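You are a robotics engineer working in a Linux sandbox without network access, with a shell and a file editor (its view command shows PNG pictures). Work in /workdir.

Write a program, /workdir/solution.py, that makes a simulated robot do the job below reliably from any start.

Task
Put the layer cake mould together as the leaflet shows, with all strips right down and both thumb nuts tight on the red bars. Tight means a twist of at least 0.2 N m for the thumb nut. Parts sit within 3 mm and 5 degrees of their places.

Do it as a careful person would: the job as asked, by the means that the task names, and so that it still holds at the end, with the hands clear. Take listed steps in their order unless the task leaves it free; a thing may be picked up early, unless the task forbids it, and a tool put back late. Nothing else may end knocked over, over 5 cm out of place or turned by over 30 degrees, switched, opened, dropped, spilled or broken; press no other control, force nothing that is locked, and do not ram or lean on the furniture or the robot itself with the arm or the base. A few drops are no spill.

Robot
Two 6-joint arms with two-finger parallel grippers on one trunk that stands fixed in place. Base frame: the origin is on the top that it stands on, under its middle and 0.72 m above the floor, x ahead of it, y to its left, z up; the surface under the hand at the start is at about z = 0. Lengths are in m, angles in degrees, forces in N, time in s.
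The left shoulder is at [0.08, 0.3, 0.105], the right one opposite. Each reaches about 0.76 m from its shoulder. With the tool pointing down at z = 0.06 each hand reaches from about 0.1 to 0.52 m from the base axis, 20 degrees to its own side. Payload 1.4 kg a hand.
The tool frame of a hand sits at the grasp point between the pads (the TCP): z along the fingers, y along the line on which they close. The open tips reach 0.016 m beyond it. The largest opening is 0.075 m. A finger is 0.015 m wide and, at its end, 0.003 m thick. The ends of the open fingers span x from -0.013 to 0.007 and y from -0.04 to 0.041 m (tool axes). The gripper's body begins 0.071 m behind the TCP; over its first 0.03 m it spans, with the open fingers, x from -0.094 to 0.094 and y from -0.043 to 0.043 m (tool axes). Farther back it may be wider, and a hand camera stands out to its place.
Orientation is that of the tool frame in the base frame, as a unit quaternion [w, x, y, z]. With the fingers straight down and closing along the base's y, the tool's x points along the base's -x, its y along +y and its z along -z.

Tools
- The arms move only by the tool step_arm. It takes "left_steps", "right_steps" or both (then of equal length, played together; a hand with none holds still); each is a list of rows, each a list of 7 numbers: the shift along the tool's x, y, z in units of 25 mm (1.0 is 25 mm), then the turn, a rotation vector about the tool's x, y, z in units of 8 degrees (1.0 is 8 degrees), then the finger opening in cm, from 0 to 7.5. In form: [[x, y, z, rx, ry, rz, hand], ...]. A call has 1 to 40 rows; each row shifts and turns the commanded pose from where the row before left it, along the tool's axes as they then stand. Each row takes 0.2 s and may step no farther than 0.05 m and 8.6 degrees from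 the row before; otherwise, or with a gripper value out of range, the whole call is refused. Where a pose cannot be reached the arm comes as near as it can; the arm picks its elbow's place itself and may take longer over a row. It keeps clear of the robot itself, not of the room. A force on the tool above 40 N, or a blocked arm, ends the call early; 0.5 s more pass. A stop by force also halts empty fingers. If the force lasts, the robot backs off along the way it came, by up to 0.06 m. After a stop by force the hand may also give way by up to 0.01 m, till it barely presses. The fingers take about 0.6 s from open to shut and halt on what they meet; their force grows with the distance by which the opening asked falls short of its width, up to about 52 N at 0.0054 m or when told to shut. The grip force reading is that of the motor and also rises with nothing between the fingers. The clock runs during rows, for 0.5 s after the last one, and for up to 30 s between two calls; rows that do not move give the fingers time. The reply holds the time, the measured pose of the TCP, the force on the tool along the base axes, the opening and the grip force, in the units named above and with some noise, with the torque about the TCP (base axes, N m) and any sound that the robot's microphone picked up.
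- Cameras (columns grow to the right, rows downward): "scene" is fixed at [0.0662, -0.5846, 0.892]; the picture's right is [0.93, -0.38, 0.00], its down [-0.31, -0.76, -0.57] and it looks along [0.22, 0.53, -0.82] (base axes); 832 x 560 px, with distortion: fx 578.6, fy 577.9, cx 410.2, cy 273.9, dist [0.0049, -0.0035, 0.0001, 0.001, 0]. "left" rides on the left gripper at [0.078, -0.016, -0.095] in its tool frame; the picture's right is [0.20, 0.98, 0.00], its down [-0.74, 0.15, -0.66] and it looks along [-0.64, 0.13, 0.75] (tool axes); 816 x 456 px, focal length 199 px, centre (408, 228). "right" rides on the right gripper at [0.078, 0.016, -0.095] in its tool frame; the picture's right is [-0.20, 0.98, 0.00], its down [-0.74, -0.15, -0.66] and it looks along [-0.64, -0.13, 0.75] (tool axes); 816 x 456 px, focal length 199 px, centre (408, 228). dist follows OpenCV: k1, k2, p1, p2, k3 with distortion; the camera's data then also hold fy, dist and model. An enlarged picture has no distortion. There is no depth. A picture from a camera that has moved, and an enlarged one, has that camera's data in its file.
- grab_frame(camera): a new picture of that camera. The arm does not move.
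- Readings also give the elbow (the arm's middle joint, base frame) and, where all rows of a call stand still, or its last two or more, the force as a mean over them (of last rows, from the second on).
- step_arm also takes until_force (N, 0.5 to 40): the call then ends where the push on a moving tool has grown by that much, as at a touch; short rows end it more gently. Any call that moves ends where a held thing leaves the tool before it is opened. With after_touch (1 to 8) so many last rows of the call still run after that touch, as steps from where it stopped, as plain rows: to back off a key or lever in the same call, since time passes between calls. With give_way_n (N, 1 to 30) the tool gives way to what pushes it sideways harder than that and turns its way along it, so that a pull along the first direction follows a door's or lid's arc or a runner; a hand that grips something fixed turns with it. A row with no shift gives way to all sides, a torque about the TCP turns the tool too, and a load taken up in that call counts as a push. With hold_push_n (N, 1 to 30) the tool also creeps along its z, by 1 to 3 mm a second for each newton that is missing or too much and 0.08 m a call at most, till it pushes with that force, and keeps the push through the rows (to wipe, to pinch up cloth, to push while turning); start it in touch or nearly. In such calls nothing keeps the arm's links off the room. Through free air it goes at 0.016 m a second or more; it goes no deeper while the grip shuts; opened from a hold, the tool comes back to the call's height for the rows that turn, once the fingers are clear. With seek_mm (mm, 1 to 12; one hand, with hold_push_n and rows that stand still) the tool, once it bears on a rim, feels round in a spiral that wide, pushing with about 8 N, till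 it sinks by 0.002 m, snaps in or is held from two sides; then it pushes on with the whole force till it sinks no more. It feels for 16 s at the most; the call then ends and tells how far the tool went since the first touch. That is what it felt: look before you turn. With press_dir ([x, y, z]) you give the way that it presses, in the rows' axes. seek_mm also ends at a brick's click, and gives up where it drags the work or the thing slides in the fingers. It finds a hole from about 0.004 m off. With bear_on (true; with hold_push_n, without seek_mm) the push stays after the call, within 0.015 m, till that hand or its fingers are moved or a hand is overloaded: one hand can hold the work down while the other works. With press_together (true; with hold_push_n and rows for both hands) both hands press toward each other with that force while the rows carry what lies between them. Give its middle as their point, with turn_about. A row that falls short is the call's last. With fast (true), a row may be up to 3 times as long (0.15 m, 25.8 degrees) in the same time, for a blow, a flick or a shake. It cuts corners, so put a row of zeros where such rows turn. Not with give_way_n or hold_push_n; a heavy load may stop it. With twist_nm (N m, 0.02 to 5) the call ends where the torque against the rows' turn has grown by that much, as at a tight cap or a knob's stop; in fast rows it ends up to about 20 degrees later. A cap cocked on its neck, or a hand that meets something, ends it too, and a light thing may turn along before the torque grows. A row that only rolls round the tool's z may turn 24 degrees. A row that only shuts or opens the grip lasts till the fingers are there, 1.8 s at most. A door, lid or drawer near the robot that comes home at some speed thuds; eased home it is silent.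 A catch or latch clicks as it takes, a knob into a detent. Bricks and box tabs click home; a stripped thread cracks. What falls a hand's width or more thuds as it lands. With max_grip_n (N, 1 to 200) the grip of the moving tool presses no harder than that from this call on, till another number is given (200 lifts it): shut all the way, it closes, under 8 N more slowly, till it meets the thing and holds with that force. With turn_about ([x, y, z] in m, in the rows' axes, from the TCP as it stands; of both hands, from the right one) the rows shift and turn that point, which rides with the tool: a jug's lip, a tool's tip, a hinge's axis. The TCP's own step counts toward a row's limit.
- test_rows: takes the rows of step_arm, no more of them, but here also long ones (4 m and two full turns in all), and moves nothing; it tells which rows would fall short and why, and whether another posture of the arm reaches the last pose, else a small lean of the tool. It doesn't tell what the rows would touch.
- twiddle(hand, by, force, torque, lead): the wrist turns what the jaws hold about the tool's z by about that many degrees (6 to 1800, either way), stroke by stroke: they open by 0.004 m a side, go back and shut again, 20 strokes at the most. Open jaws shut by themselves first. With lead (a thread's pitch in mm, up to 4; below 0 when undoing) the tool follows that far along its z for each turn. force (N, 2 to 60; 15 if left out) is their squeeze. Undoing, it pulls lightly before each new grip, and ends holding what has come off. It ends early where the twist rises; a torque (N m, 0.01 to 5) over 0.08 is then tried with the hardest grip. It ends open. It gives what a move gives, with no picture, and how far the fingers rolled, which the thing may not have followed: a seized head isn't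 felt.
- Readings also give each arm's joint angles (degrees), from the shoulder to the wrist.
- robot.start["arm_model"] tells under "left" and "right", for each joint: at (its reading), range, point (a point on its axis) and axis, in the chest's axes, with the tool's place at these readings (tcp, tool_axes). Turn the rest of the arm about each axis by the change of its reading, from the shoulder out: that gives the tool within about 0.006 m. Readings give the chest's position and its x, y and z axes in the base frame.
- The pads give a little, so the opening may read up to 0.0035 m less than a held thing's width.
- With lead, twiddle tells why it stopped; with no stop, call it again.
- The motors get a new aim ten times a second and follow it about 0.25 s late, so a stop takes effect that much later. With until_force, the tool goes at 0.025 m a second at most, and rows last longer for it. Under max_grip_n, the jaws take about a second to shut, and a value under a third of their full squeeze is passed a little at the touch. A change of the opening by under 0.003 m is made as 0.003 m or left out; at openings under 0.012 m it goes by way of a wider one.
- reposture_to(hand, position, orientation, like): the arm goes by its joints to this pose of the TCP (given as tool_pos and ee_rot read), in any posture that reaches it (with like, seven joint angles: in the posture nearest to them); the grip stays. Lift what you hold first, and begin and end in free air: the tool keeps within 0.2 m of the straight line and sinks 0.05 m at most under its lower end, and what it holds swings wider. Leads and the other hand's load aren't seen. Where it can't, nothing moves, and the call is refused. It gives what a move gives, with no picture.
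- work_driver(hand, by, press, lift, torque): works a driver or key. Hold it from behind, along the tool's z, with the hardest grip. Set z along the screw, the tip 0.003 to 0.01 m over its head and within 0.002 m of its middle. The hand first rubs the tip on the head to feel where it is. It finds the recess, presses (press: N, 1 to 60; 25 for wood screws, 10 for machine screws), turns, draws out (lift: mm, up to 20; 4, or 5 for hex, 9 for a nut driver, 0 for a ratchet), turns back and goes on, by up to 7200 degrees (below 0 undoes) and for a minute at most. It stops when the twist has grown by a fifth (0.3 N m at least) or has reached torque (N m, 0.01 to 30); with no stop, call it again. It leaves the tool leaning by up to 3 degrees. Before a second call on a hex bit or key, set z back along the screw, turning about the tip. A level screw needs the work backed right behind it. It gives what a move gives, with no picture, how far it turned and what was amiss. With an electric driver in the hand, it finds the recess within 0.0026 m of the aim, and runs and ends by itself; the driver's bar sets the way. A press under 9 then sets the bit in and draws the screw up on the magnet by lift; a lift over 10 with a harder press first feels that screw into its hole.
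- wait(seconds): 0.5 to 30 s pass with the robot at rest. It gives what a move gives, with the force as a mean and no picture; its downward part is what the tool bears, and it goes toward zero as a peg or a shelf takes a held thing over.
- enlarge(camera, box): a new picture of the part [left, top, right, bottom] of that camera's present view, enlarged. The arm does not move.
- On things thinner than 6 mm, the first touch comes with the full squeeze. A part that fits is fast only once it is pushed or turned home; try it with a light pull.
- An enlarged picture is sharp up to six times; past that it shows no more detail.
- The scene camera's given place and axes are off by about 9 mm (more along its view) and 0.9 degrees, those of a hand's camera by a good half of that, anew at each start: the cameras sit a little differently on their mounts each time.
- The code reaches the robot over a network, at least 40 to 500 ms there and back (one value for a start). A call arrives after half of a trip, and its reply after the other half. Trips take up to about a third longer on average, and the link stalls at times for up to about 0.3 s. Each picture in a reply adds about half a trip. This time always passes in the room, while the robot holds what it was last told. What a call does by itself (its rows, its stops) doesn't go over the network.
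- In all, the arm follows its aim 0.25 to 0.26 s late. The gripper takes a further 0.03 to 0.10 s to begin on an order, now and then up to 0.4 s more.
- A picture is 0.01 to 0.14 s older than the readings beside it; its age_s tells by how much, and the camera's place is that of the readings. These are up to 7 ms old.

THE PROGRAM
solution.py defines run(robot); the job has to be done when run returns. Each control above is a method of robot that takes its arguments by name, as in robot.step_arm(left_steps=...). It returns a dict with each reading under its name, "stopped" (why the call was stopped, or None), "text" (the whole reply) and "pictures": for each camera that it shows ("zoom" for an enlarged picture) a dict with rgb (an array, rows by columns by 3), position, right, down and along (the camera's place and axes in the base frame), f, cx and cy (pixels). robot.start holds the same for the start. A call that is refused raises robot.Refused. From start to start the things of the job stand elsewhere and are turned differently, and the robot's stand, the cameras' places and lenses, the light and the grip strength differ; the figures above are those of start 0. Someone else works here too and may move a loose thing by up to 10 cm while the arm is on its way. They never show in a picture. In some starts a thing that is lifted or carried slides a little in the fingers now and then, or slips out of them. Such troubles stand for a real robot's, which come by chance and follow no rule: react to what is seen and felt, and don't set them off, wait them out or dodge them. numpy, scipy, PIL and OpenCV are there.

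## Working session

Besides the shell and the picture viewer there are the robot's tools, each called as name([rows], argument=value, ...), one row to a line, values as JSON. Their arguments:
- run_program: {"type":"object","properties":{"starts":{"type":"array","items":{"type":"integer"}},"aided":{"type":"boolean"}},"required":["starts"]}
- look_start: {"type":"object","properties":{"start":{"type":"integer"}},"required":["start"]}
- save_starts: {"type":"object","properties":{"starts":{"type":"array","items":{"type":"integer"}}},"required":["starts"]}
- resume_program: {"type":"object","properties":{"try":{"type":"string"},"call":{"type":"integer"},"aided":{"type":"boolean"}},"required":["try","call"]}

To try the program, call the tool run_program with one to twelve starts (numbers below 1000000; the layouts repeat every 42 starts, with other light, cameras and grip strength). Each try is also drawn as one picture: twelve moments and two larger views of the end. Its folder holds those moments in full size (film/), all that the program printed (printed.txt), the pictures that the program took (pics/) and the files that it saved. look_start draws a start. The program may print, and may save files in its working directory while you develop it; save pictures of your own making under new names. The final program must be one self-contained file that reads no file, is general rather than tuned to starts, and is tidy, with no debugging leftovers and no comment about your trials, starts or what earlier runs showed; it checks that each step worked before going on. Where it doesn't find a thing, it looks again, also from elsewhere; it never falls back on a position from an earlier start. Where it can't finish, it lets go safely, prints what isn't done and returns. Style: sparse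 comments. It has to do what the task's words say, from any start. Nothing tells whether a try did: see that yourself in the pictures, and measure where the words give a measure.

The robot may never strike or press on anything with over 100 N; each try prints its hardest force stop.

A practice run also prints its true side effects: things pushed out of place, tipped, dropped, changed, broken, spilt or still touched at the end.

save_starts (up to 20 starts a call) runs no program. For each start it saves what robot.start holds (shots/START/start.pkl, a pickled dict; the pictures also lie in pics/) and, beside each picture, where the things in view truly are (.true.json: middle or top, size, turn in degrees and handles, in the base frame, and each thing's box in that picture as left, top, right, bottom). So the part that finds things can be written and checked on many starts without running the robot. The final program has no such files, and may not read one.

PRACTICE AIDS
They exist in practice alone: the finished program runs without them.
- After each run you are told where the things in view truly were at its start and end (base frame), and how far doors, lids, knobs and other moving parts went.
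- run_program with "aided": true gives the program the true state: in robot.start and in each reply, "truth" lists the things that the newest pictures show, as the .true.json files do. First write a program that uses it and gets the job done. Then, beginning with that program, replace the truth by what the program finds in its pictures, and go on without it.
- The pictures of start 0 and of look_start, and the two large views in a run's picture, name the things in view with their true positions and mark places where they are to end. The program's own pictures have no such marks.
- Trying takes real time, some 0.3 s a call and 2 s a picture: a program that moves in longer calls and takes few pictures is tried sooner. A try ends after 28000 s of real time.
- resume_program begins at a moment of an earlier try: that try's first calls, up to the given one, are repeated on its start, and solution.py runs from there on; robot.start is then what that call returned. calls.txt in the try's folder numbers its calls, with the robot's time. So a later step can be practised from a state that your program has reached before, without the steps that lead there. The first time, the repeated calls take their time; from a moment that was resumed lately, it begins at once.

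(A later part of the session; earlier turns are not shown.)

View /workdir/tmp/m.jpg

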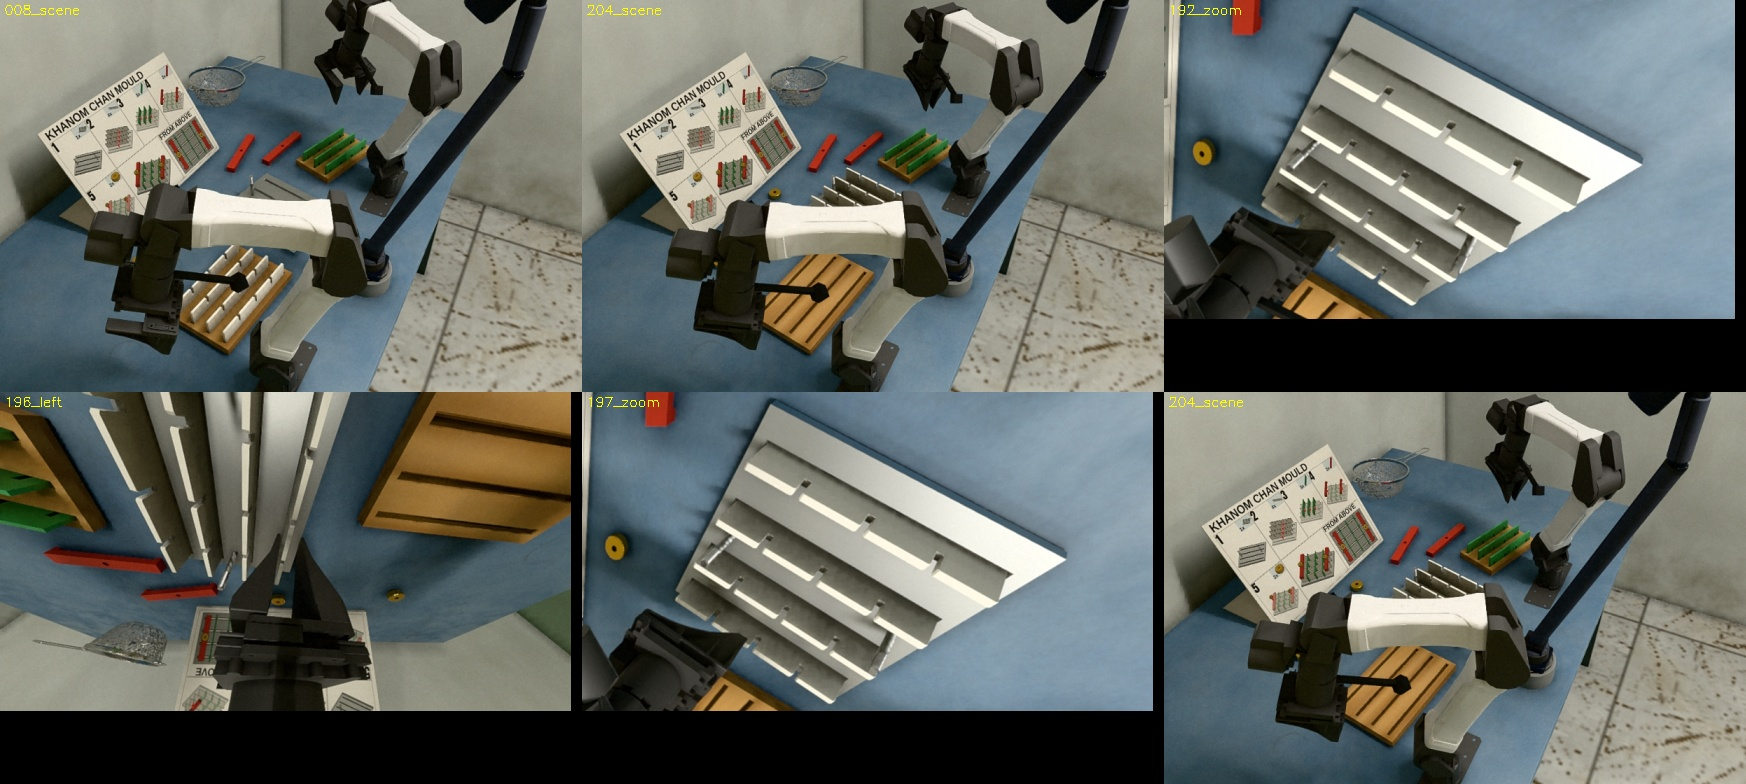

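```bash
cd /workdir/dev; cat parts/h_job.py
```

```text
# The job

SLIDE = spread(0.7, 0.05, 0.7, 0.15, 0.7, 0.05)   # of a part in the fingers
CREEP = spread(0.4, 0.4, 0, 0, 0, 0.15)           # of a thing on the table
SLIP = spread(5, 0.1, 5, 0.3, 9, 0.1)             # the same, when it slides in earnest
SWIVEL = spread(0, 0, 0, 0, 0, 1.5)               # of a bar on its stud
ACROSS = spread(3, 3, 3, 1, 1, 1)                 # of a part in one hand as the other sees it
PITCH, TWIST = 1.25, 0.38                         # the studs' thread; N m to tighten to


class Job(Planner):
    def __init__(self, robot):
        super().__init__(robot)
        self.done = {}

    def look(self, camera, box=None, depth=np.inf):
        return self.hide_fingers(self.view(camera, box, depth))

    def travel(self, hand, goal):
        """Takes the hand over everything to above the goal posture."""
        up, across = self.route(hand, goal)
        if abs(up[-1] - up[0]).max() > DEG:
            hand.follow(up, 25 if up[0, 2] > 55 * DEG else 8)
        for q in across:
            hand.swing(q)
        hand.follow(across[-1:])

    def descend(self, hand, goal):
        """Comes down from above to the goal pose."""
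        q, miss = hand.angles(goal, hand.arm.q, slack=2 * DEG)
        if miss > 2:
            raise Trouble(f"the {hand.side} arm can't reach")
        if norm(hand.miss(self.column(hand, q, hand.tool.world()[2, 3])[-1])[:3]) > 20:
            self.travel(hand, q)
        hand.follow(self.column(hand, q, hand.tool.world()[2, 3])[::-1], 10)

    def park(self, hand):
        if abs(hand.arm.q - PARKED).max() > 5 * DEG:
            self.travel(hand, PARKED)

    def use(self, hand):
        self.active, self.watcher = hand, None
        self.park(self.other(hand))

    def tour(self, hand, points, count):
        """Views of these points from as many different postures."""
        used = []
        for _ in range(count):
            self.use(hand)
            seen, eyes = self.sight(hand, points, PARKED)
            worth = seen - norm(eyes - points.mean(0), axis=1) / 1500
            for posture in used:
                worth -= 0.4 * np.exp(-(norm(LOOKOUTS - posture, axis=1) / (50 * DEG)) ** 2)
            used.append(self.lookout(hand, worth, PARKED))
            self.travel(hand, used[-1])
            if not hand.calibrated and hand.gap > 70:
                hand.calibrated = self.fit_fingers(hand)
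            yield self.look(hand.camera)

    def watch(self, hand, goal, base):
        """Sends the other hand to look on from the side, for one camera tells depth badly."""
        other, tool = self.other(hand), hand.poses(goal)
        part = mapped(tool @ hand.held.value, hand.held.shape.points[::10])
        seen, eyes = self.sight(other, part, goal)
        ground = self.sight(other, mapped(base.world(), base.shape.patches[0][0][::3]), goal)[0]
        rays = part.mean(0) - eyes
        distances = norm(rays, axis=1)
        worth = seen * (1 + 0.7 * abs(rays @ tool[:3, 1]) / distances) + ground - distances / 700
        with suppress(Trouble):
            self.travel(other, self.lookout(other, worth, goal))
            self.watcher = other if self.confirm(self.look(other.camera), base) else None

    def look_down(self):
        for hand in self.hands:
            self.park(hand)
        self.overview = self.look(self.scene)
        self.scan(self.overview)

    def survey(self):
        self.look_down()
        for hand in self.hands:
            hand.calibrated = self.fit_fingers(hand)
            place = self.plate.world() if self.plate.known() else self.plate.last
            for view in self.tour(hand, mapped(place, PLATE.patches[0][0]), 4):
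                self.scan(view)

    def find(self, body):
        """Looks for a thing from above, then with the hands where it was, then all over the table."""
        if not body.known():
            self.look_down()
        areas = [body.last[:3, 3] * (1, 1, 0) + circle(100, 0, 12),
                 *(circle(150, 0, 12) + (400, y, 0) for y in (300, -300, 0))]
        for points in areas:
            for hand in sorted(self.hands, key=lambda hand: norm(hand.arm.stand[:3, 3] - points.mean(0))):
                for view in self.tour(hand, points, 0 if body.known() else 2):
                    self.scan(view)
                    if body.handled and body.value is None:
                        self.spot(view, body)
        if not body.known():
            raise Trouble(f"the {body.shape.name} is not to be found")

    def spot(self, view, part):
        """Finds a lost part in a view, and then once more in an enlargement, which tells its sides apart."""
        self.locate([view, self.overview], part, 0.55)
        if part.known():
            box = view.camera.box_around(mapped(part.world(), 1.3 * part.shape.points))
            hint, last = (part.shape, part.parent, part.value, DROPPED), part.last
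            part.forget()
            part.last = last
            self.locate([self.look(view.camera, box), self.overview], part, 0.45, [hint])

    def check(self, hand, base):
        """Looks at the base, which must be where it is thought to be, and at what is held."""
        views, fit, part = [self.look(hand.camera)], None, hand.held
        if part and not hand.holds(KINDS[part.shape].width):
            raise Trouble(f"the {part.shape.name} has slipped out")
        if base:
            base.loosen(CREEP)
            fit = self.confirm(views[0], base)
            if not fit:
                base.loosen(ON_TABLE * (0.5, 0.5, 0, 0, 0, 0.5))
                hand.arm.loosen(np.full(12, 0.3 * DEG))
                fit = self.confirm(views[0], base)
            if not fit:
                base.forget()
                if not base.handled:
                    self.search(views[0], base)
                raise Trouble(f"the {base.shape.name} is not where it was")
        if self.watcher:
            points = np.vstack([mapped(body.world(), body.shape.points) for body in (base, part) if body])
            view = self.look(self.watcher.camera, self.watcher.camera.box_around(points))
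            views += [view] if self.confirm(view, base) else []
        if part and not self.track(views, part, SLIDE, SLIP):
            raise Trouble(f"the {part.shape.name} can't be made out in the fingers")
        return fit, views

    def pinch(self, hand, part, origin, grip):
        """Shuts the fingers on a part, with the tool at the pose grip from origin."""
        kind, base = KINDS[part.shape], part.parent or part
        above = raised(grip, part.shape.height - kind.z + 8)[0]
        self.use(hand)
        self.travel(hand, hand.angles(origin.world() @ above)[0])
        hand.opening = kind.opening
        self.check(hand, base)
        self.descend(hand, origin.world() @ above)
        fit, _ = self.check(hand, base)
        part.handled = True
        if fit.support(part) < 0.3:
            part.forget()
            raise Trouble(f"the {part.shape.name} is not where it was")
        hand.settle(origin.world() @ above, 3)
        hand.clasp(origin.world() @ raised(grip, -kind.press)[0], kind.width, part.shape.name)

    def take(self, hand, part, grip):
        """Notes that the fingers hold a part, which they have drawn true to their pads."""
        part.attach(hand.tool)
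        hand.held = part
        part.loosen(spread(0.5, 1, 0.5, 2, 0.5, 1.5))
        rows = [1, 3, 5]
        self.belief.measure((adjoint(part.value) @ part.jacobian_from(hand.tool))[rows],
                            -untwist(part.value @ grip)[rows], (0.2, 0.7 * DEG, 0.3 * DEG))

    def pick(self, hand, part, grip):
        self.pinch(hand, part, part, grip)
        self.take(hand, part, grip)
        hand.rise(KINDS[part.shape].rise)

    def hand_over(self, giver, place):
        """Passes a part in the air to the other hand, which takes it the right way up."""
        part, taker = giver.held, self.other(giver)
        proper, side = part.shape.proper, part.shape.side
        self.use(giver)
        self.check(giver, None)
        posture, grip = self.meeting(giver, place)
        self.travel(giver, posture)
        taker.opening = KINDS[proper].opening + WIDER
        self.travel(taker, taker.angles(part.world() @ grip @ BACK[2])[0])
        try:
            for back in BACK[:0:-1]:
                taker.settle(part.world() @ grip @ back, 3)
                if not giver.holds(KINDS[part.shape].width):
                    raise Trouble(f"the {proper.name} has slipped out")
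                depth = norm(mapped(part.seen_from(taker.camera), part.shape.points), axis=1).max()
                if not self.track([self.look(taker.camera, depth=depth)], part, ACROSS, 2 * ACROSS):
                    raise Trouble(f"the {proper.name} can't be made out in the other hand")
            for back in BACK[1::-1]:
                taker.settle(part.world() @ grip @ back, 2)
            taker.clasp(part.world() @ grip, KINDS[proper].width, proper.name)
        except Trouble:
            part.loosen(3 * ACROSS)
            taker.withdraw(45)
            raise
        giver.grip(KINDS[part.shape].opening + WIDER)
        giver.held, part.shape = None, proper
        part.reset(part.value @ side, ACROSS / 2)
        self.take(taker, part, inv(side) @ grip)
        giver.withdraw(45)
        taker.withdraw(45)

    def aim(self, hand, place, height):
        """The tool's pose that holds its part so high over the place."""
        return raised(place.world(), height)[0] @ inv(hand.held.value)

    def offset(self, part, place):
        """How the part lies against the place, in the place's axes, whichever way round it is."""
        offsets = untwist(inv(place.world()) @ part.world() @ KINDS[part.shape].turns)
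        return offsets[abs(offsets[:, 5]).argmin()]

    def seated(self, part, place):
        """A groove is too shallow to tell by height alone, so a long strip must lie true in it."""
        x, y, z, roll, pitch, yaw = self.offset(part, place)
        if part.shape is LONG and place.base is self.plate and (abs(x) > 2 or abs(y) + 100 * abs(yaw) > 1.5):
            return False
        level = part.shape is NUT or np.hypot(roll, pitch) < 5 * DEG
        return level and np.hypot(x, y) < 6 and z < rest(part, place) + 3

    def line_up(self, hand, place, hover):
        for _ in range(2):
            hand.settle(self.aim(hand, place, hover), 1)
            self.check(hand, place.base)
            if norm(self.offset(hand.held, place)[:2]) < 1.5:
                break

    def lower(self, hand, place):
        """Lowers the part by stages until it sinks no more or is pushed aside, and pushes it home."""
        height, floor = self.offset(hand.held, place)[2], rest(hand.held, place)
        for _ in range(8):
            down = height < floor + 3
            goal = height - 8 if down else max(height - 14, floor - 2)
            hand.follow(hand.straight(self.aim(hand, place, goal)), 2.5, free=False)
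            before, (x, y, height) = height, self.offset(hand.held, place)[:3]
            self.note("lowered", hand, hand.held, place)
            if height > before - (3 if down else 1.5) or np.hypot(x, y) > 3:
                break

    def put(self, hand, place):
        part, grip = hand.held, hand.held.value
        kind = KINDS[part.shape]
        hover = kind.hover if place.base else kind.rise
        self.use(hand)
        goal = hand.angles(self.aim(hand, place, hover))[0]
        self.travel(hand, goal)
        if place.base:
            self.watch(hand, goal, place.base)
        self.check(hand, place.base)
        shift = np.zeros(2)
        for attempt in range(6):
            slide = untwist(inv(grip) @ part.value)
            if norm(slide[:3]) > 4 or norm(slide[3:]) > 5 * DEG:
                raise Trouble(f"the {part.shape.name} has slid in the fingers")
            trial = Place(place.base, place.value @ upright(*shift))
            if attempt == 0:
                self.descend(hand, self.aim(hand, place, hover))
            if place.base:
                self.line_up(hand, trial, hover)
            self.lower(hand, trial)
            self.check(hand, place.base)
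            self.note("seen", hand, part, place)
            if not place.base or self.seated(part, place):
                return self.release(hand, place)
            miss = self.offset(part, place)[:2]
            shift = np.clip(shift - 0.5 * miss + 0.8 * (attempt > 0) * circle(1, 0, 3)[attempt % 3, :2], -1.8, 1.8)
            hand.follow(hand.straight(self.aim(hand, place, hover + 1)), 6)
        raise Trouble(f"the {part.shape.name} does not go in")

    def release(self, hand, place):
        part = hand.held
        kind = KINDS[part.shape]
        hand.relax()
        hand.grip(kind.opening)
        part.attach(place.base)
        hand.held = None
        part.loosen(SETTLING)
        resting = self.offset(part, place) - (0, 0, rest(part, place), 0, 0, 0)
        axes = (inv(part.world()) @ place.world())[:3, :3]
        self.belief.measure(np.kron(np.eye(2), axes.T) @ part.jacobian_from(place.base), -resting,
                            kind.play if place.base else ON_TABLE)
        hand.rise(part.shape.height - kind.z + 8)
        if not place.base:
            self.check(hand, part)
        elif not self.track(self.check(hand, place.base)[1], part, 0 * SETTLING, 3 * SETTLING, 0.4):
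            part.forget()
            raise Trouble(f"the {part.shape.name} did not stay")
        self.note("released", hand, part, place)

    def note(self, *arguments):
        pass

    def install(self, part, place):
        """Moves a part until it sits in its place. False if it has come to lie where no hand gets at it."""
        for _ in range(6):
            for body in (self.plate, part.parent if isinstance(part.parent, Body) else part, part):
                self.find(body)
            if part.parent is self.plate and self.seated(part, place):
                return True
            move = self.plan(part, place)
            if move.cost == np.inf:
                if any(hand.held for hand in self.hands):
                    raise Trouble(f"the {part.shape.name} can't be set down as it is held")
                return False
            if not move.hand.held:
                self.pick(move.hand, part, move.grip)
            if move.place:
                self.put(move.hand, move.place)
            else:
                self.hand_over(move.hand, place)
        raise Trouble(f"the {part.shape.name} does not stay in its place")

    def recover(self):
        """Takes stock after a step that went wrong."""
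        if self.active:
            self.setbacks.append(self.active.tool.world())
        for hand in self.hands:
            hand.relax()
            if hand.held and not hand.holds(KINDS[hand.held.shape].width):
                hand.held.forget()
                hand.held = None
            if not hand.held and hand.opening == 0:
                hand.grip(hand.gap + 15)

    def persist(self, step, *arguments):
        """Tries a step again and again."""
        for _ in range(6):
            try:
                return step(*arguments)
            except (Trouble, self.robot.Refused) as trouble:
                print("Once more:", trouble)
                self.recover()
        return step(*arguments)

    def askew(self, bar):
        return abs(self.offset(bar, self.done[bar])[5]) > 3 * DEG

    def straighten(self, bar):
        """Turns a bar back by shutting the fingers on it as it ought to lie."""
        kind, place = KINDS[BAR], self.done[bar]
        grips = np.concatenate(kind.turns[:, None] @ grip_pose(kind.z, *grid((-45, 45), range(-30, 31, 10)).T))
        move = cheapest(Move(cost, hand, grip) for hand in self.hands for grip, cost in
                        zip(grips, self.rate(hand, place.world() @ grips, 20, kind, [bar, self.plate])))
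        if move.cost == np.inf:
            raise Trouble("no hand can straighten the clamp bar")
        self.pinch(move.hand, bar, place, move.grip)
        move.hand.grip(kind.opening)
        move.hand.rise(17)
        if not self.track(self.check(move.hand, self.plate)[1], bar, SWIVEL * 3, SWIVEL * 3):
            raise Trouble("the clamp bar can't be made out")

    def screw(self, nut, place):
        """Turns a nut down stroke by stroke until the twist twice stops the hand."""
        self.find(self.plate)
        bar = self.occupant(BAR, place)
        if self.askew(bar):
            self.straighten(bar)
        hand, grips = self.stroke(nut, place)
        feed = np.linspace(0, PITCH * (len(grips) - 1) / 36, len(grips))

        def path(lift=0):
            height = np.clip(self.offset(nut, place)[2], 0, 8)
            return hand.angles(upright(z=np.maximum(height - feed, 0) + lift) @ place.world() @ grips)[0]

        self.use(hand)
        hand.opening = KINDS[NUT].opening
        self.travel(hand, path()[len(grips) // 2])
        self.check(hand, self.plate)
        self.descend(hand, hand.poses(path(5)[len(grips) // 2]))
        stops = 0
        for _ in range(int(10 / feed[-1]) + 4):
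            back = path(5)
            hand.follow([*back[norm(back - hand.arm.q, axis=1).argmin()::-1], path()[0]], turn=15)
            nut.loosen(spread(0.1, 0.1, 1, 0.2, 0.2, 0))
            bar.loosen(SWIVEL)
            self.check(hand, self.plate)
            self.note("stroke", hand, nut, place)
            self.note("bar", hand, bar, self.done[bar])
            if self.askew(bar) and self.offset(nut, place)[2] > 1:
                raise Trouble("the clamp bar has turned")
            forth = path()
            hand.settle(hand.poses(forth[0]), 2.5)
            hand.grip(0)
            gripped = hand.holds(KINDS[NUT].width)
            stopped = gripped and hand.follow(forth, turn=3 if stops else 7.5, free=False, twist_nm=TWIST)
            if stopped:
                hand.relax()
            hand.grip(KINDS[NUT].opening)
            stops = stops + 1 if stopped and "torque" in stopped else 0
            if stops > 1 and self.offset(nut, place)[2] < 1.5:
                return hand.rise(12)
        raise Trouble("a thumb nut does not get tight")

    def next_part(self, parts, places):
        """The part and the place to do next: the hardest, while there is most room.

        Of the cross strips it is the easiest, for until one is in, the long strips tip over readily.
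        """
        for body in (self.plate, *(part.parent or part for part in parts)):
            self.find(body)
        costs = np.array([[self.transfer(part, part.world(), place).cost for place in places] for part in parts])
        rows, columns = linear_sum_assignment(np.minimum(costs, 20))
        for row, column in sorted(zip(rows, columns), key=costs.__getitem__, reverse=parts[0].shape is not CROSS):
            if self.plan(parts[row], places[column]).cost < np.inf:
                return parts[row], places[column]
        self.leaflet_likeness = LIKELY
        for hand in self.hands:
            for view in self.tour(hand, mapped(parts[0].world(), parts[0].shape.points), 1):
                self.scan(view)
        raise Trouble(f"no hand can bring a {parts[0].shape.name} to its place")

    def assemble(self):
        self.persist(self.survey)
        for shape, group in ((LONG, self.longs), (CROSS, self.crosses), (BAR, self.bars), (NUT, self.nuts)):
            parts, places = list(group), self.places[shape]
            for _ in range(3 * len(group)):
                part, place = self.persist(self.next_part, parts, places)
                if self.persist(self.install, part, place):
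                    if shape is NUT:
                        self.persist(self.screw, part, place)
                    self.done[part] = place
                    parts.remove(part)
                    places = [other for other in places if other is not place]
                if not parts:
                    break
            else:
                raise Trouble(f"a {shape.name} can't be got at")
        self.persist(self.inspect)

    def inspect(self):
        """Looks the mould over from several sides; only parts that sit true stay counted as done."""
        self.find(self.plate)
        for part in self.done:
            part.loosen(SETTLING + SWIVEL * (part.shape is BAR))
        points = mapped(self.plate.world(), border(100, 80, 50))
        fits = [self.confirm(view, self.plate) for hand in self.hands for view in self.tour(hand, points, 2)]
        if not any(fits):
            self.plate.forget()
            raise Trouble("the mould can't be made out")
        for part, place in list(self.done.items()):
            offset, support = self.offset(part, place), max(fit.support(part) for fit in fits if fit)
            self.note("inspected %.2f" % support, self.active, part, place)
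            if support < 0.4 or norm(offset[:3]) > 3 or norm(offset[3:5 if part.shape is NUT else 6]) > 5 * DEG:
                del self.done[part]

    def let_go(self, hand):
        """Sets down what the hand holds: in a free place, on the table or else right where it is."""
        part = hand.held
        for places in (self.vacancies(part), self.clearings(part)):
            with suppress(Trouble, self.robot.Refused):
                move = cheapest(self.transfer(part, None, place) for place in places)
                if hand.held and move.cost < np.inf:
                    self.put(hand, move.place)
        if hand.held:
            with suppress(Trouble, self.robot.Refused):
                down = raised(hand.tool.world(), -part.world()[2, 3])[0]
                hand.follow(hand.straight(down), 5, free=False, until_force=12)
            hand.grip(KINDS[part.shape].opening)
            hand.held = None

    def finish(self):
        """Gets the hands clear and tells what is not done."""
        for hand in sorted(self.hands, key=lambda hand: hand is not self.active):
            with suppress(Exception):
                if hand.held:
                    self.let_go(hand)
                self.park(hand)
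        for parts in (self.longs, self.crosses, self.bars, self.nuts):
            missing = len(set(parts) - set(self.done))
            if missing:
                print(f"Not done: {missing} of the {len(parts)} {parts[0].shape.name}s.")


def run(robot):
    job = Job(robot)
    try:
        job.assemble()
    except Exception as trouble:
        print("Giving up:", trouble)
    job.finish()
```

```bash
cd /workdir/dev; cat parts/f_bench.py
```

```text
# Seeing

ON_TABLE = spread(15, 15, 0.2, 0.1, 0.1, 12)
IN_SLOT = spread(0.7, 0.3, 0.15, 1, 0.1, 0.15)
SETTLING = spread(1, 1, 1, 1.5, 0.7, 0.5)   # of a part that is let go
DROPPED = spread(4, 2, 2.5, 4, 1.5, 0.7)    # of one that falls into a slot or a place
PROPPED = spread(8, 8, 2.5, 8, 1.5, 5)      # of a strip that falls over
LIKELY = 1.2                                # the least likeness at which a thing counts as seen


class Place(NamedTuple):
    """Where a part can rest: on a base, or with none on the table."""
    base: Body
    value: np.ndarray

    def world(self):
        return self.base.world() @ self.value if self.base else self.value


def rest(part, place):
    """How far above its place a part comes to rest: a nut slides only to the start of the thread."""
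    return 7 if part.shape is NUT and place.base else 0


class Bench:
    """The robot and the things, as far as they are known."""

    def __init__(self, robot):
        self.robot, self.belief, self.rng = robot, Belief(), np.random.default_rng(0)
        self.hands = [Hand(robot, self.belief, side) for side in ("left", "right")]
        picture = robot.start["pictures"]["scene"]
        self.scene = Camera(self.belief, "scene", picture, camera_pose(picture), spread(8, 8, 12, 0.7, 0.7, 0.7))
        self.loose = [Body(self.belief, shape)
                      for shape in (PLATE, LONG_RACK, CROSS_RACK, BAR, BAR, NUT, NUT, LEAFLET)]
        self.plate, long_rack, cross_rack = self.loose[:3]
        self.bars, self.nuts, self.leaflet = self.loose[3:5], self.loose[5:7], self.loose[7]
        self.leaflet_likeness = LIKELY
        self.longs, self.crosses = (
            [Body(self.belief, shape, upright(0, y, SLOT_FLOOR), IN_SLOT, rack) for y in slots]
            for shape, slots, rack in ((LONG, LONG_SLOTS, long_rack), (CROSS, CROSS_SLOTS, cross_rack)))
        self.slots = {parts[0].shape: [Place(part.parent, part.value) for part in parts]
                      for parts in (self.longs, self.crosses)}
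        self.places = {shape: [Place(self.plate, value) for value in values] for shape, values in (
            (LONG, upright(0, GROOVES, GROOVE_FLOOR)), (CROSS, upright(NOTCHES, 0, DECK, np.pi / 2)),
            (BAR, upright(STUDS, 0, 47, np.pi / 2)), (NUT, upright(STUDS, 0, 63)))}
        self.active = self.watcher = self.overview = None
        self.setbacks = []   # tool poses at which a step went wrong

    def other(self, hand):
        return self.hands[hand is self.hands[0]]

    def bodies(self):
        return [body for body in self.loose + self.longs + self.crosses if body.known()]

    def view(self, camera, box=None, depth=np.inf):
        if box is None:
            picture = self.robot.grab_frame(camera=camera.name)["pictures"][camera.name]
        else:
            picture = self.robot.enlarge(camera=camera.name, box=box)["pictures"]["zoom"]
        view = View(camera, picture, depth)
        ball = np.vstack([circle(1, 0, 8), circle(0.7, 0.7, 6), circle(0.7, -0.7, 6)])
        for hand in self.hands:
            if camera is hand.camera:
                view.hide(mapped(hand.tool.world(), grid((-80, 5), (-62, 62), (-72, -100))))
            else:
                for centre, radius in zip(*hand.spheres(hand.arm.q)):
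                    view.hide(centre + 0.9 * radius * ball)
        return view

    def hide_fingers(self, view):
        for hand in self.hands:
            for points in hand.finger_points(hand.gap):
                view.hide(mapped(hand.tool.world(), points))
        return view

    def blur(self, view, body):
        """By how many pixels the body may lie off its believed place in the view."""
        trials = self.rng.multivariate_normal(np.zeros(6), body.doubt_from(view.camera), 60, method="eigh")
        local = mapped(body.seen_from(view.camera) @ twist(trials), body.shape.boxes.mean(1))
        pixels = np.clip(view.pixels(local), -view.size, 2 * view.size)
        return norm(pixels.std(0), axis=1).max()

    def align(self, view, body):
        cov = 2 * body.doubt_from(view.camera)
        errors = view.best_match(body.shape, body.world(), cov, self.rng)
        self.belief.measure(body.jacobian_from(view.camera), errors, spread(2, 2, 2, 1, 1, 1))

    def parts_on(self, body):
        return [part for part in self.bodies() if part.parent is body]

    def occupant(self, shape, place):
        return next((part for part in self.parts_on(place.base) if part.shape is shape
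                     and norm(part.value[:2, 3] - place.value[:2, 3]) < 12), None)

    def vacancies(self, part):
        """The free places and slots that would take a part."""
        return [place for place in self.places.get(part.shape, []) + self.slots.get(part.shape, [])
                if place.base.known() and self.occupant(part.shape, place) in (None, part)]

    def confirm(self, view, body):
        """Fits the body with what sits on it. Gives the fit if the view bears it out."""
        saved, parts, blur = self.belief.save(), self.parts_on(body), self.blur(view, body)
        if body.parent is None and blur > 5:
            self.align(view, body)
        fit = fit_edges([view], [body, *parts], self.bodies(), np.clip(1.5 * self.blur(view, body), 2.5, 4))
        if fit.support(body, parts) > np.interp(blur, (2, 10), (0.4, 0.5)) + max(0, fit.surprise - 40) / 500:
            return fit
        self.belief.restore(saved)
        return None

    def track(self, views, part, usual, rare, enough=0.64):
        """Fits a part that has shifted by the usual sigmas or, from several guesses, by the rare."""
        part.loosen(usual)
        saved = self.belief.save()
        fit = fit_edges(views, [part], self.bodies(), 3)
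        if fit.support(part) > enough and fit.surprise < 8:
            return True
        best = fit.support(part) + 0.04, self.belief.save()
        self.belief.restore(saved)
        part.loosen(rare)
        saved = self.belief.save()
        for guess in self.rng.normal(size=(25, 6)) * rare * np.linspace(0, 1.5, 25)[:, None] ** 0.5:
            self.belief.restore(saved)
            part.nudge(guess)
            support = fit_edges(views, [part], self.bodies(), 4).support(part)
            if support > best[0]:
                best = support, self.belief.save()
        self.belief.restore(best[1] if best[0] > 0.45 else saved)
        return best[0] > 0.45

    def search(self, view, body):
        """Looks for a body all over the view."""
        twins = [other.world()[:3, 3] for other in self.bodies() if other.shape.proper is body.shape]
        saved = self.belief.save()
        for likeness, place in view.candidates(body.shape, self.rng):
            if likeness > LIKELY and all(norm(place[:2, 3] - twin[:2]) > 22 for twin in twins):
                if place[:3, 0] @ body.last[:3, 0] < 0:
                    place = place @ upright(yaw=np.pi)
                body.reset(place, ON_TABLE)
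                # Where it lies depends on where the camera really is.
                errors = body.doubt_from(view.camera).diagonal()[:2]
                body.loosen(np.r_[np.sqrt(errors), 0, 0, 0, 0])
                self.belief.measure(body.jacobian_from(view.camera)[:2], np.zeros(2), (10, 10))
                if self.confirm(view, body) and view.likeness(body.shape, body.world()) > 1:
                    return True
                self.belief.restore(saved)
        return False

    def level(self, place):
        """The height of what lies under a pose: the plate, a strip holder or the table."""
        return max((body.shape.height for body in self.bodies() if body.shape in (PLATE, LONG_RACK, CROSS_RACK)
                    and (abs((inv(body.world()) @ place)[:2, 3]) < body.shape.boxes[0, 1, :2]).all()), default=0)

    def guesses(self, view, part):
        """Shapes, bases, poses and sigmas to try for a part that has got lost."""
        for place in self.vacancies(part):
            if norm(place.world()[:2, 3] - part.last[:2, 3]) < 120:
                for shift in (upright(z=rest(part, place)), *upright(0, (-7, 0, 7), RACK_TOP - SLOT_FLOOR)):
                    yield part.shape, place.base, place.value @ shift, DROPPED
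                if part.shape is LONG and place.base is self.plate:   # its colour doesn't tell it from the plate
                    for y, yaw in grid((-22, 22), (0, np.pi)):
                        yield FLAT_LONG, None, place.world() @ upright(0, y, DECK - GROOVE_FLOOR, yaw), PROPPED
        view = view.without(body for body in self.bodies() if body.shape.proper in (part.shape, LEAFLET))
        for shape, level in FALLS[part.shape]:
            for likeness, place in view.candidates(shape, self.rng, level)[:2]:
                if likeness > 0.8 and self.level(place) == level:
                    for turn in upright(yaw=(0, np.pi)):
                        yield shape, None, place @ turn, PROPPED if part.shape in self.slots else ON_TABLE

    def locate(self, views, part, enough, hints=()):
        """Looks for a part that has got lost: where it could stand, and lying on any side."""
        saved = self.belief.save()
        best = enough, part.shape, None, saved
        for part.shape, part.parent, value, sigmas in [*hints, *self.guesses(views[0], part)]:
            part.reset(value, sigmas)
            fit = fit_edges(views, [part], self.bodies(), 4)
            seen = sum(len(outline.points) for outline in fit.outlines)
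            way = norm(part.world()[:2, 3] - part.last[:2, 3])
            worth = fit.support(part) - fit.surprise / 300 - 10 / (seen + 1) - min(way, 200) / 2000
            self.note("guess", part, fit, worth)
            if worth > best[0]:
                best = worth, part.shape, part.parent, self.belief.save()
            self.belief.restore(saved)
        _, part.shape, part.parent, saved = best
        self.belief.restore(saved)

    def find_leaflet(self, view):
        """The leaflet is only kept clear of, so the view in which it fits best is enough."""
        for likeness, place in view.candidates(LEAFLET, self.rng):
            facing = place[:2, 0] @ place[:2, 3]
            if facing > 350 and likeness > self.leaflet_likeness:
                self.leaflet.parent, self.leaflet_likeness = self.scene, likeness
                self.leaflet.value = inv(self.scene.world()) @ place

    def shown(self, view, body):
        """The share of the body that the view should show."""
        local = mapped(body.seen_from(view.camera), body.shape.patches[0][0])
        return (view.lookup(view.hidden, view.pixels(local), 1) == 0).mean()

    def scan(self, view):
        """Checks the things that are known and looks for the others."""
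        things = [body for body in self.loose if body.parent is None and body is not self.leaflet]
        for body in things:
            if body.known() and self.shown(view, body) > 0.5 and not self.confirm(view, body):
                if view.likeness(body.shape, body.world()) < 0:
                    body.forget()
        for body in things:
            if not body.known() and not body.handled:
                self.search(view, body)
        self.find_leaflet(view)

    def fit_fingers(self, hand):
        """Finds how the camera sits on the hand from where it sees the open fingers."""
        view, saved, results = self.view(hand.camera), self.belief.save(), []
        for shift in ((0, 0, 0), (0, 7, 0), (0, -7, 0), (5, 0, 5), (-5, 0, -5)):
            hand.camera.value = pose(shift) @ hand.camera.value
            outlines = fit_edges([view], hand.fingers, [], 8).outlines
            results.append((sum(outline.weights.mean() for outline in outlines) / 2, self.belief.save()))
            self.belief.restore(saved)
        support, saved = max(results, key=lambda result: result[0])
        if support > 0.55:
            self.belief.restore(saved)
            fit_edges([self.view(hand.camera, [306, 150, 510, 264])], hand.fingers, [], 3)
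            hand.camera.loosen(spread(0.2, 0.2, 0.2, 0.05, 0.05, 0.05))
        return support > 0.55
```

```bash
cd /workdir/dev; cat parts/c_belief.py; cat /workdir/runs/055_start97/printed.txt; tail -30 /workdir/runs/055_start97/calls.txt | cut -c1-200
```

```text
# Belief

class Belief:
    """The joint covariance of the errors of all frames."""

    def __init__(self):
        self.frames, self.cov = [], np.zeros((0, 0))

    def save(self):
        return self.cov.copy(), [frame.value for frame in self.frames]

    def restore(self, saved):
        self.cov = saved[0].copy()
        for frame, value in zip(self.frames, saved[1]):
            frame.value = value

    def shift(self, errors):
        for frame in self.frames:
            frame.nudge(errors[frame.span])

    def measure(self, H, errors, sigmas):
        """Takes in that H times the state's error was found to be errors."""
        gain = solve(H @ self.cov @ H.T + np.diag(np.square(sigmas)), H @ self.cov).T
        self.shift(gain @ errors)
        self.cov = self.cov - gain @ H @ self.cov
        self.cov = (self.cov + self.cov.T) / 2


class Frame:
    """An uncertain pose within a parent frame, or within the world."""

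    def __init__(self, belief, value, sigmas, parent=None):
        self.belief, self.value, self.parent = belief, value, parent
        self.span = slice(len(belief.cov), len(belief.cov) + len(sigmas))
        belief.frames.append(self)
        belief.cov = np.pad(belief.cov, (0, len(sigmas)))
        self.loosen(sigmas)

    def world(self):
        return self.parent.world() @ self.value if self.parent else self.value

    def seen_from(self, other):
        return inv(other.world()) @ self.world()

    def freedoms(self):
        return adjoint(self.world())

    def jacobian(self):
        J = self.parent.jacobian() if self.parent else np.zeros((6, len(self.belief.cov)))
        J[:, self.span] = self.freedoms()
        return J

    def jacobian_from(self, other):
        """How the state's errors move this frame against the other, in this frame's axes."""
        return adjoint(inv(self.world())) @ (self.jacobian() - (other.jacobian() if other else 0))

    def doubt_from(self, other):
        H = self.jacobian_from(other)
        return H @ self.belief.cov @ H.T

    def nudge(self, errors):
        if errors.any():
            self.value = self.value @ twist(errors)

    def loosen(self, sigmas):
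        self.belief.cov[self.span, self.span] += np.diag(np.square(sigmas))

    def reset(self, value, sigmas, keep=0.0):
        self.value = value
        self.belief.cov[self.span] *= keep
        self.belief.cov[:, self.span] *= keep
        self.loosen(sigmas * np.sqrt(1 - keep ** 2))

    def attach(self, parent):
        change = np.eye(len(self.belief.cov))
        change[self.span] = self.jacobian_from(parent)
        self.belief.cov = change @ self.belief.cov @ change.T
        self.value, self.parent = self.seen_from(parent) if parent else self.world(), parent


class Body(Frame):
    """A thing; its value is None while its place is unknown."""

    def __init__(self, belief, shape, value=None, sigmas=np.zeros(6), parent=None):
        super().__init__(belief, value, sigmas, parent)
        self.shape, self.last, self.handled = shape, upright(300), False

    def forget(self):
        self.last, self.parent, self.shape = self.world(), None, self.shape.proper
        self.reset(None, np.zeros(6))

    def known(self):
        return self.value is not None and (not isinstance(self.parent, Body) or self.parent.known())


Giving up: matmul: Input operand 0 does not have enough dimensions (has 0, gufunc core with signature (n?,k),(k,m?)->(n?,m?) requires 1)
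Not done: 3 of the 3 cross strips.
Not done: 2 of the 2 clamp bars.
Not done: 2 of the 2 thumb nuts.
142 270.8 s grab_frame
143 273.0 s step_arm
144 274.4 s step_arm
145 276.4 s step_arm
146 278.7 s step_arm
147 280.3 s reposture_to
148 281.4 s step_arm
149 283.9 s reposture_to
150 285.1 s step_arm
151 285.4 s grab_frame
152 286.0 s grab_frame
153 286.7 s enlarge
154 290.3 s step_arm
155 290.5 s grab_frame
156 291.2 s enlarge
157 297.5 s step_arm
158 299.3 s step_arm
159 299.6 s grab_frame
160 300.3 s enlarge
161 305.7 s step_arm
162 307.0 s step_arm
163 309.1 s step_arm
164 309.4 s grab_frame
165 310.0 s enlarge
166 312.3 s step_arm
167 314.2 s reposture_to
168 315.4 s step_arm
169 317.0 s reposture_to
170 318.2 s step_arm
171 318.4 s grab_frame
```

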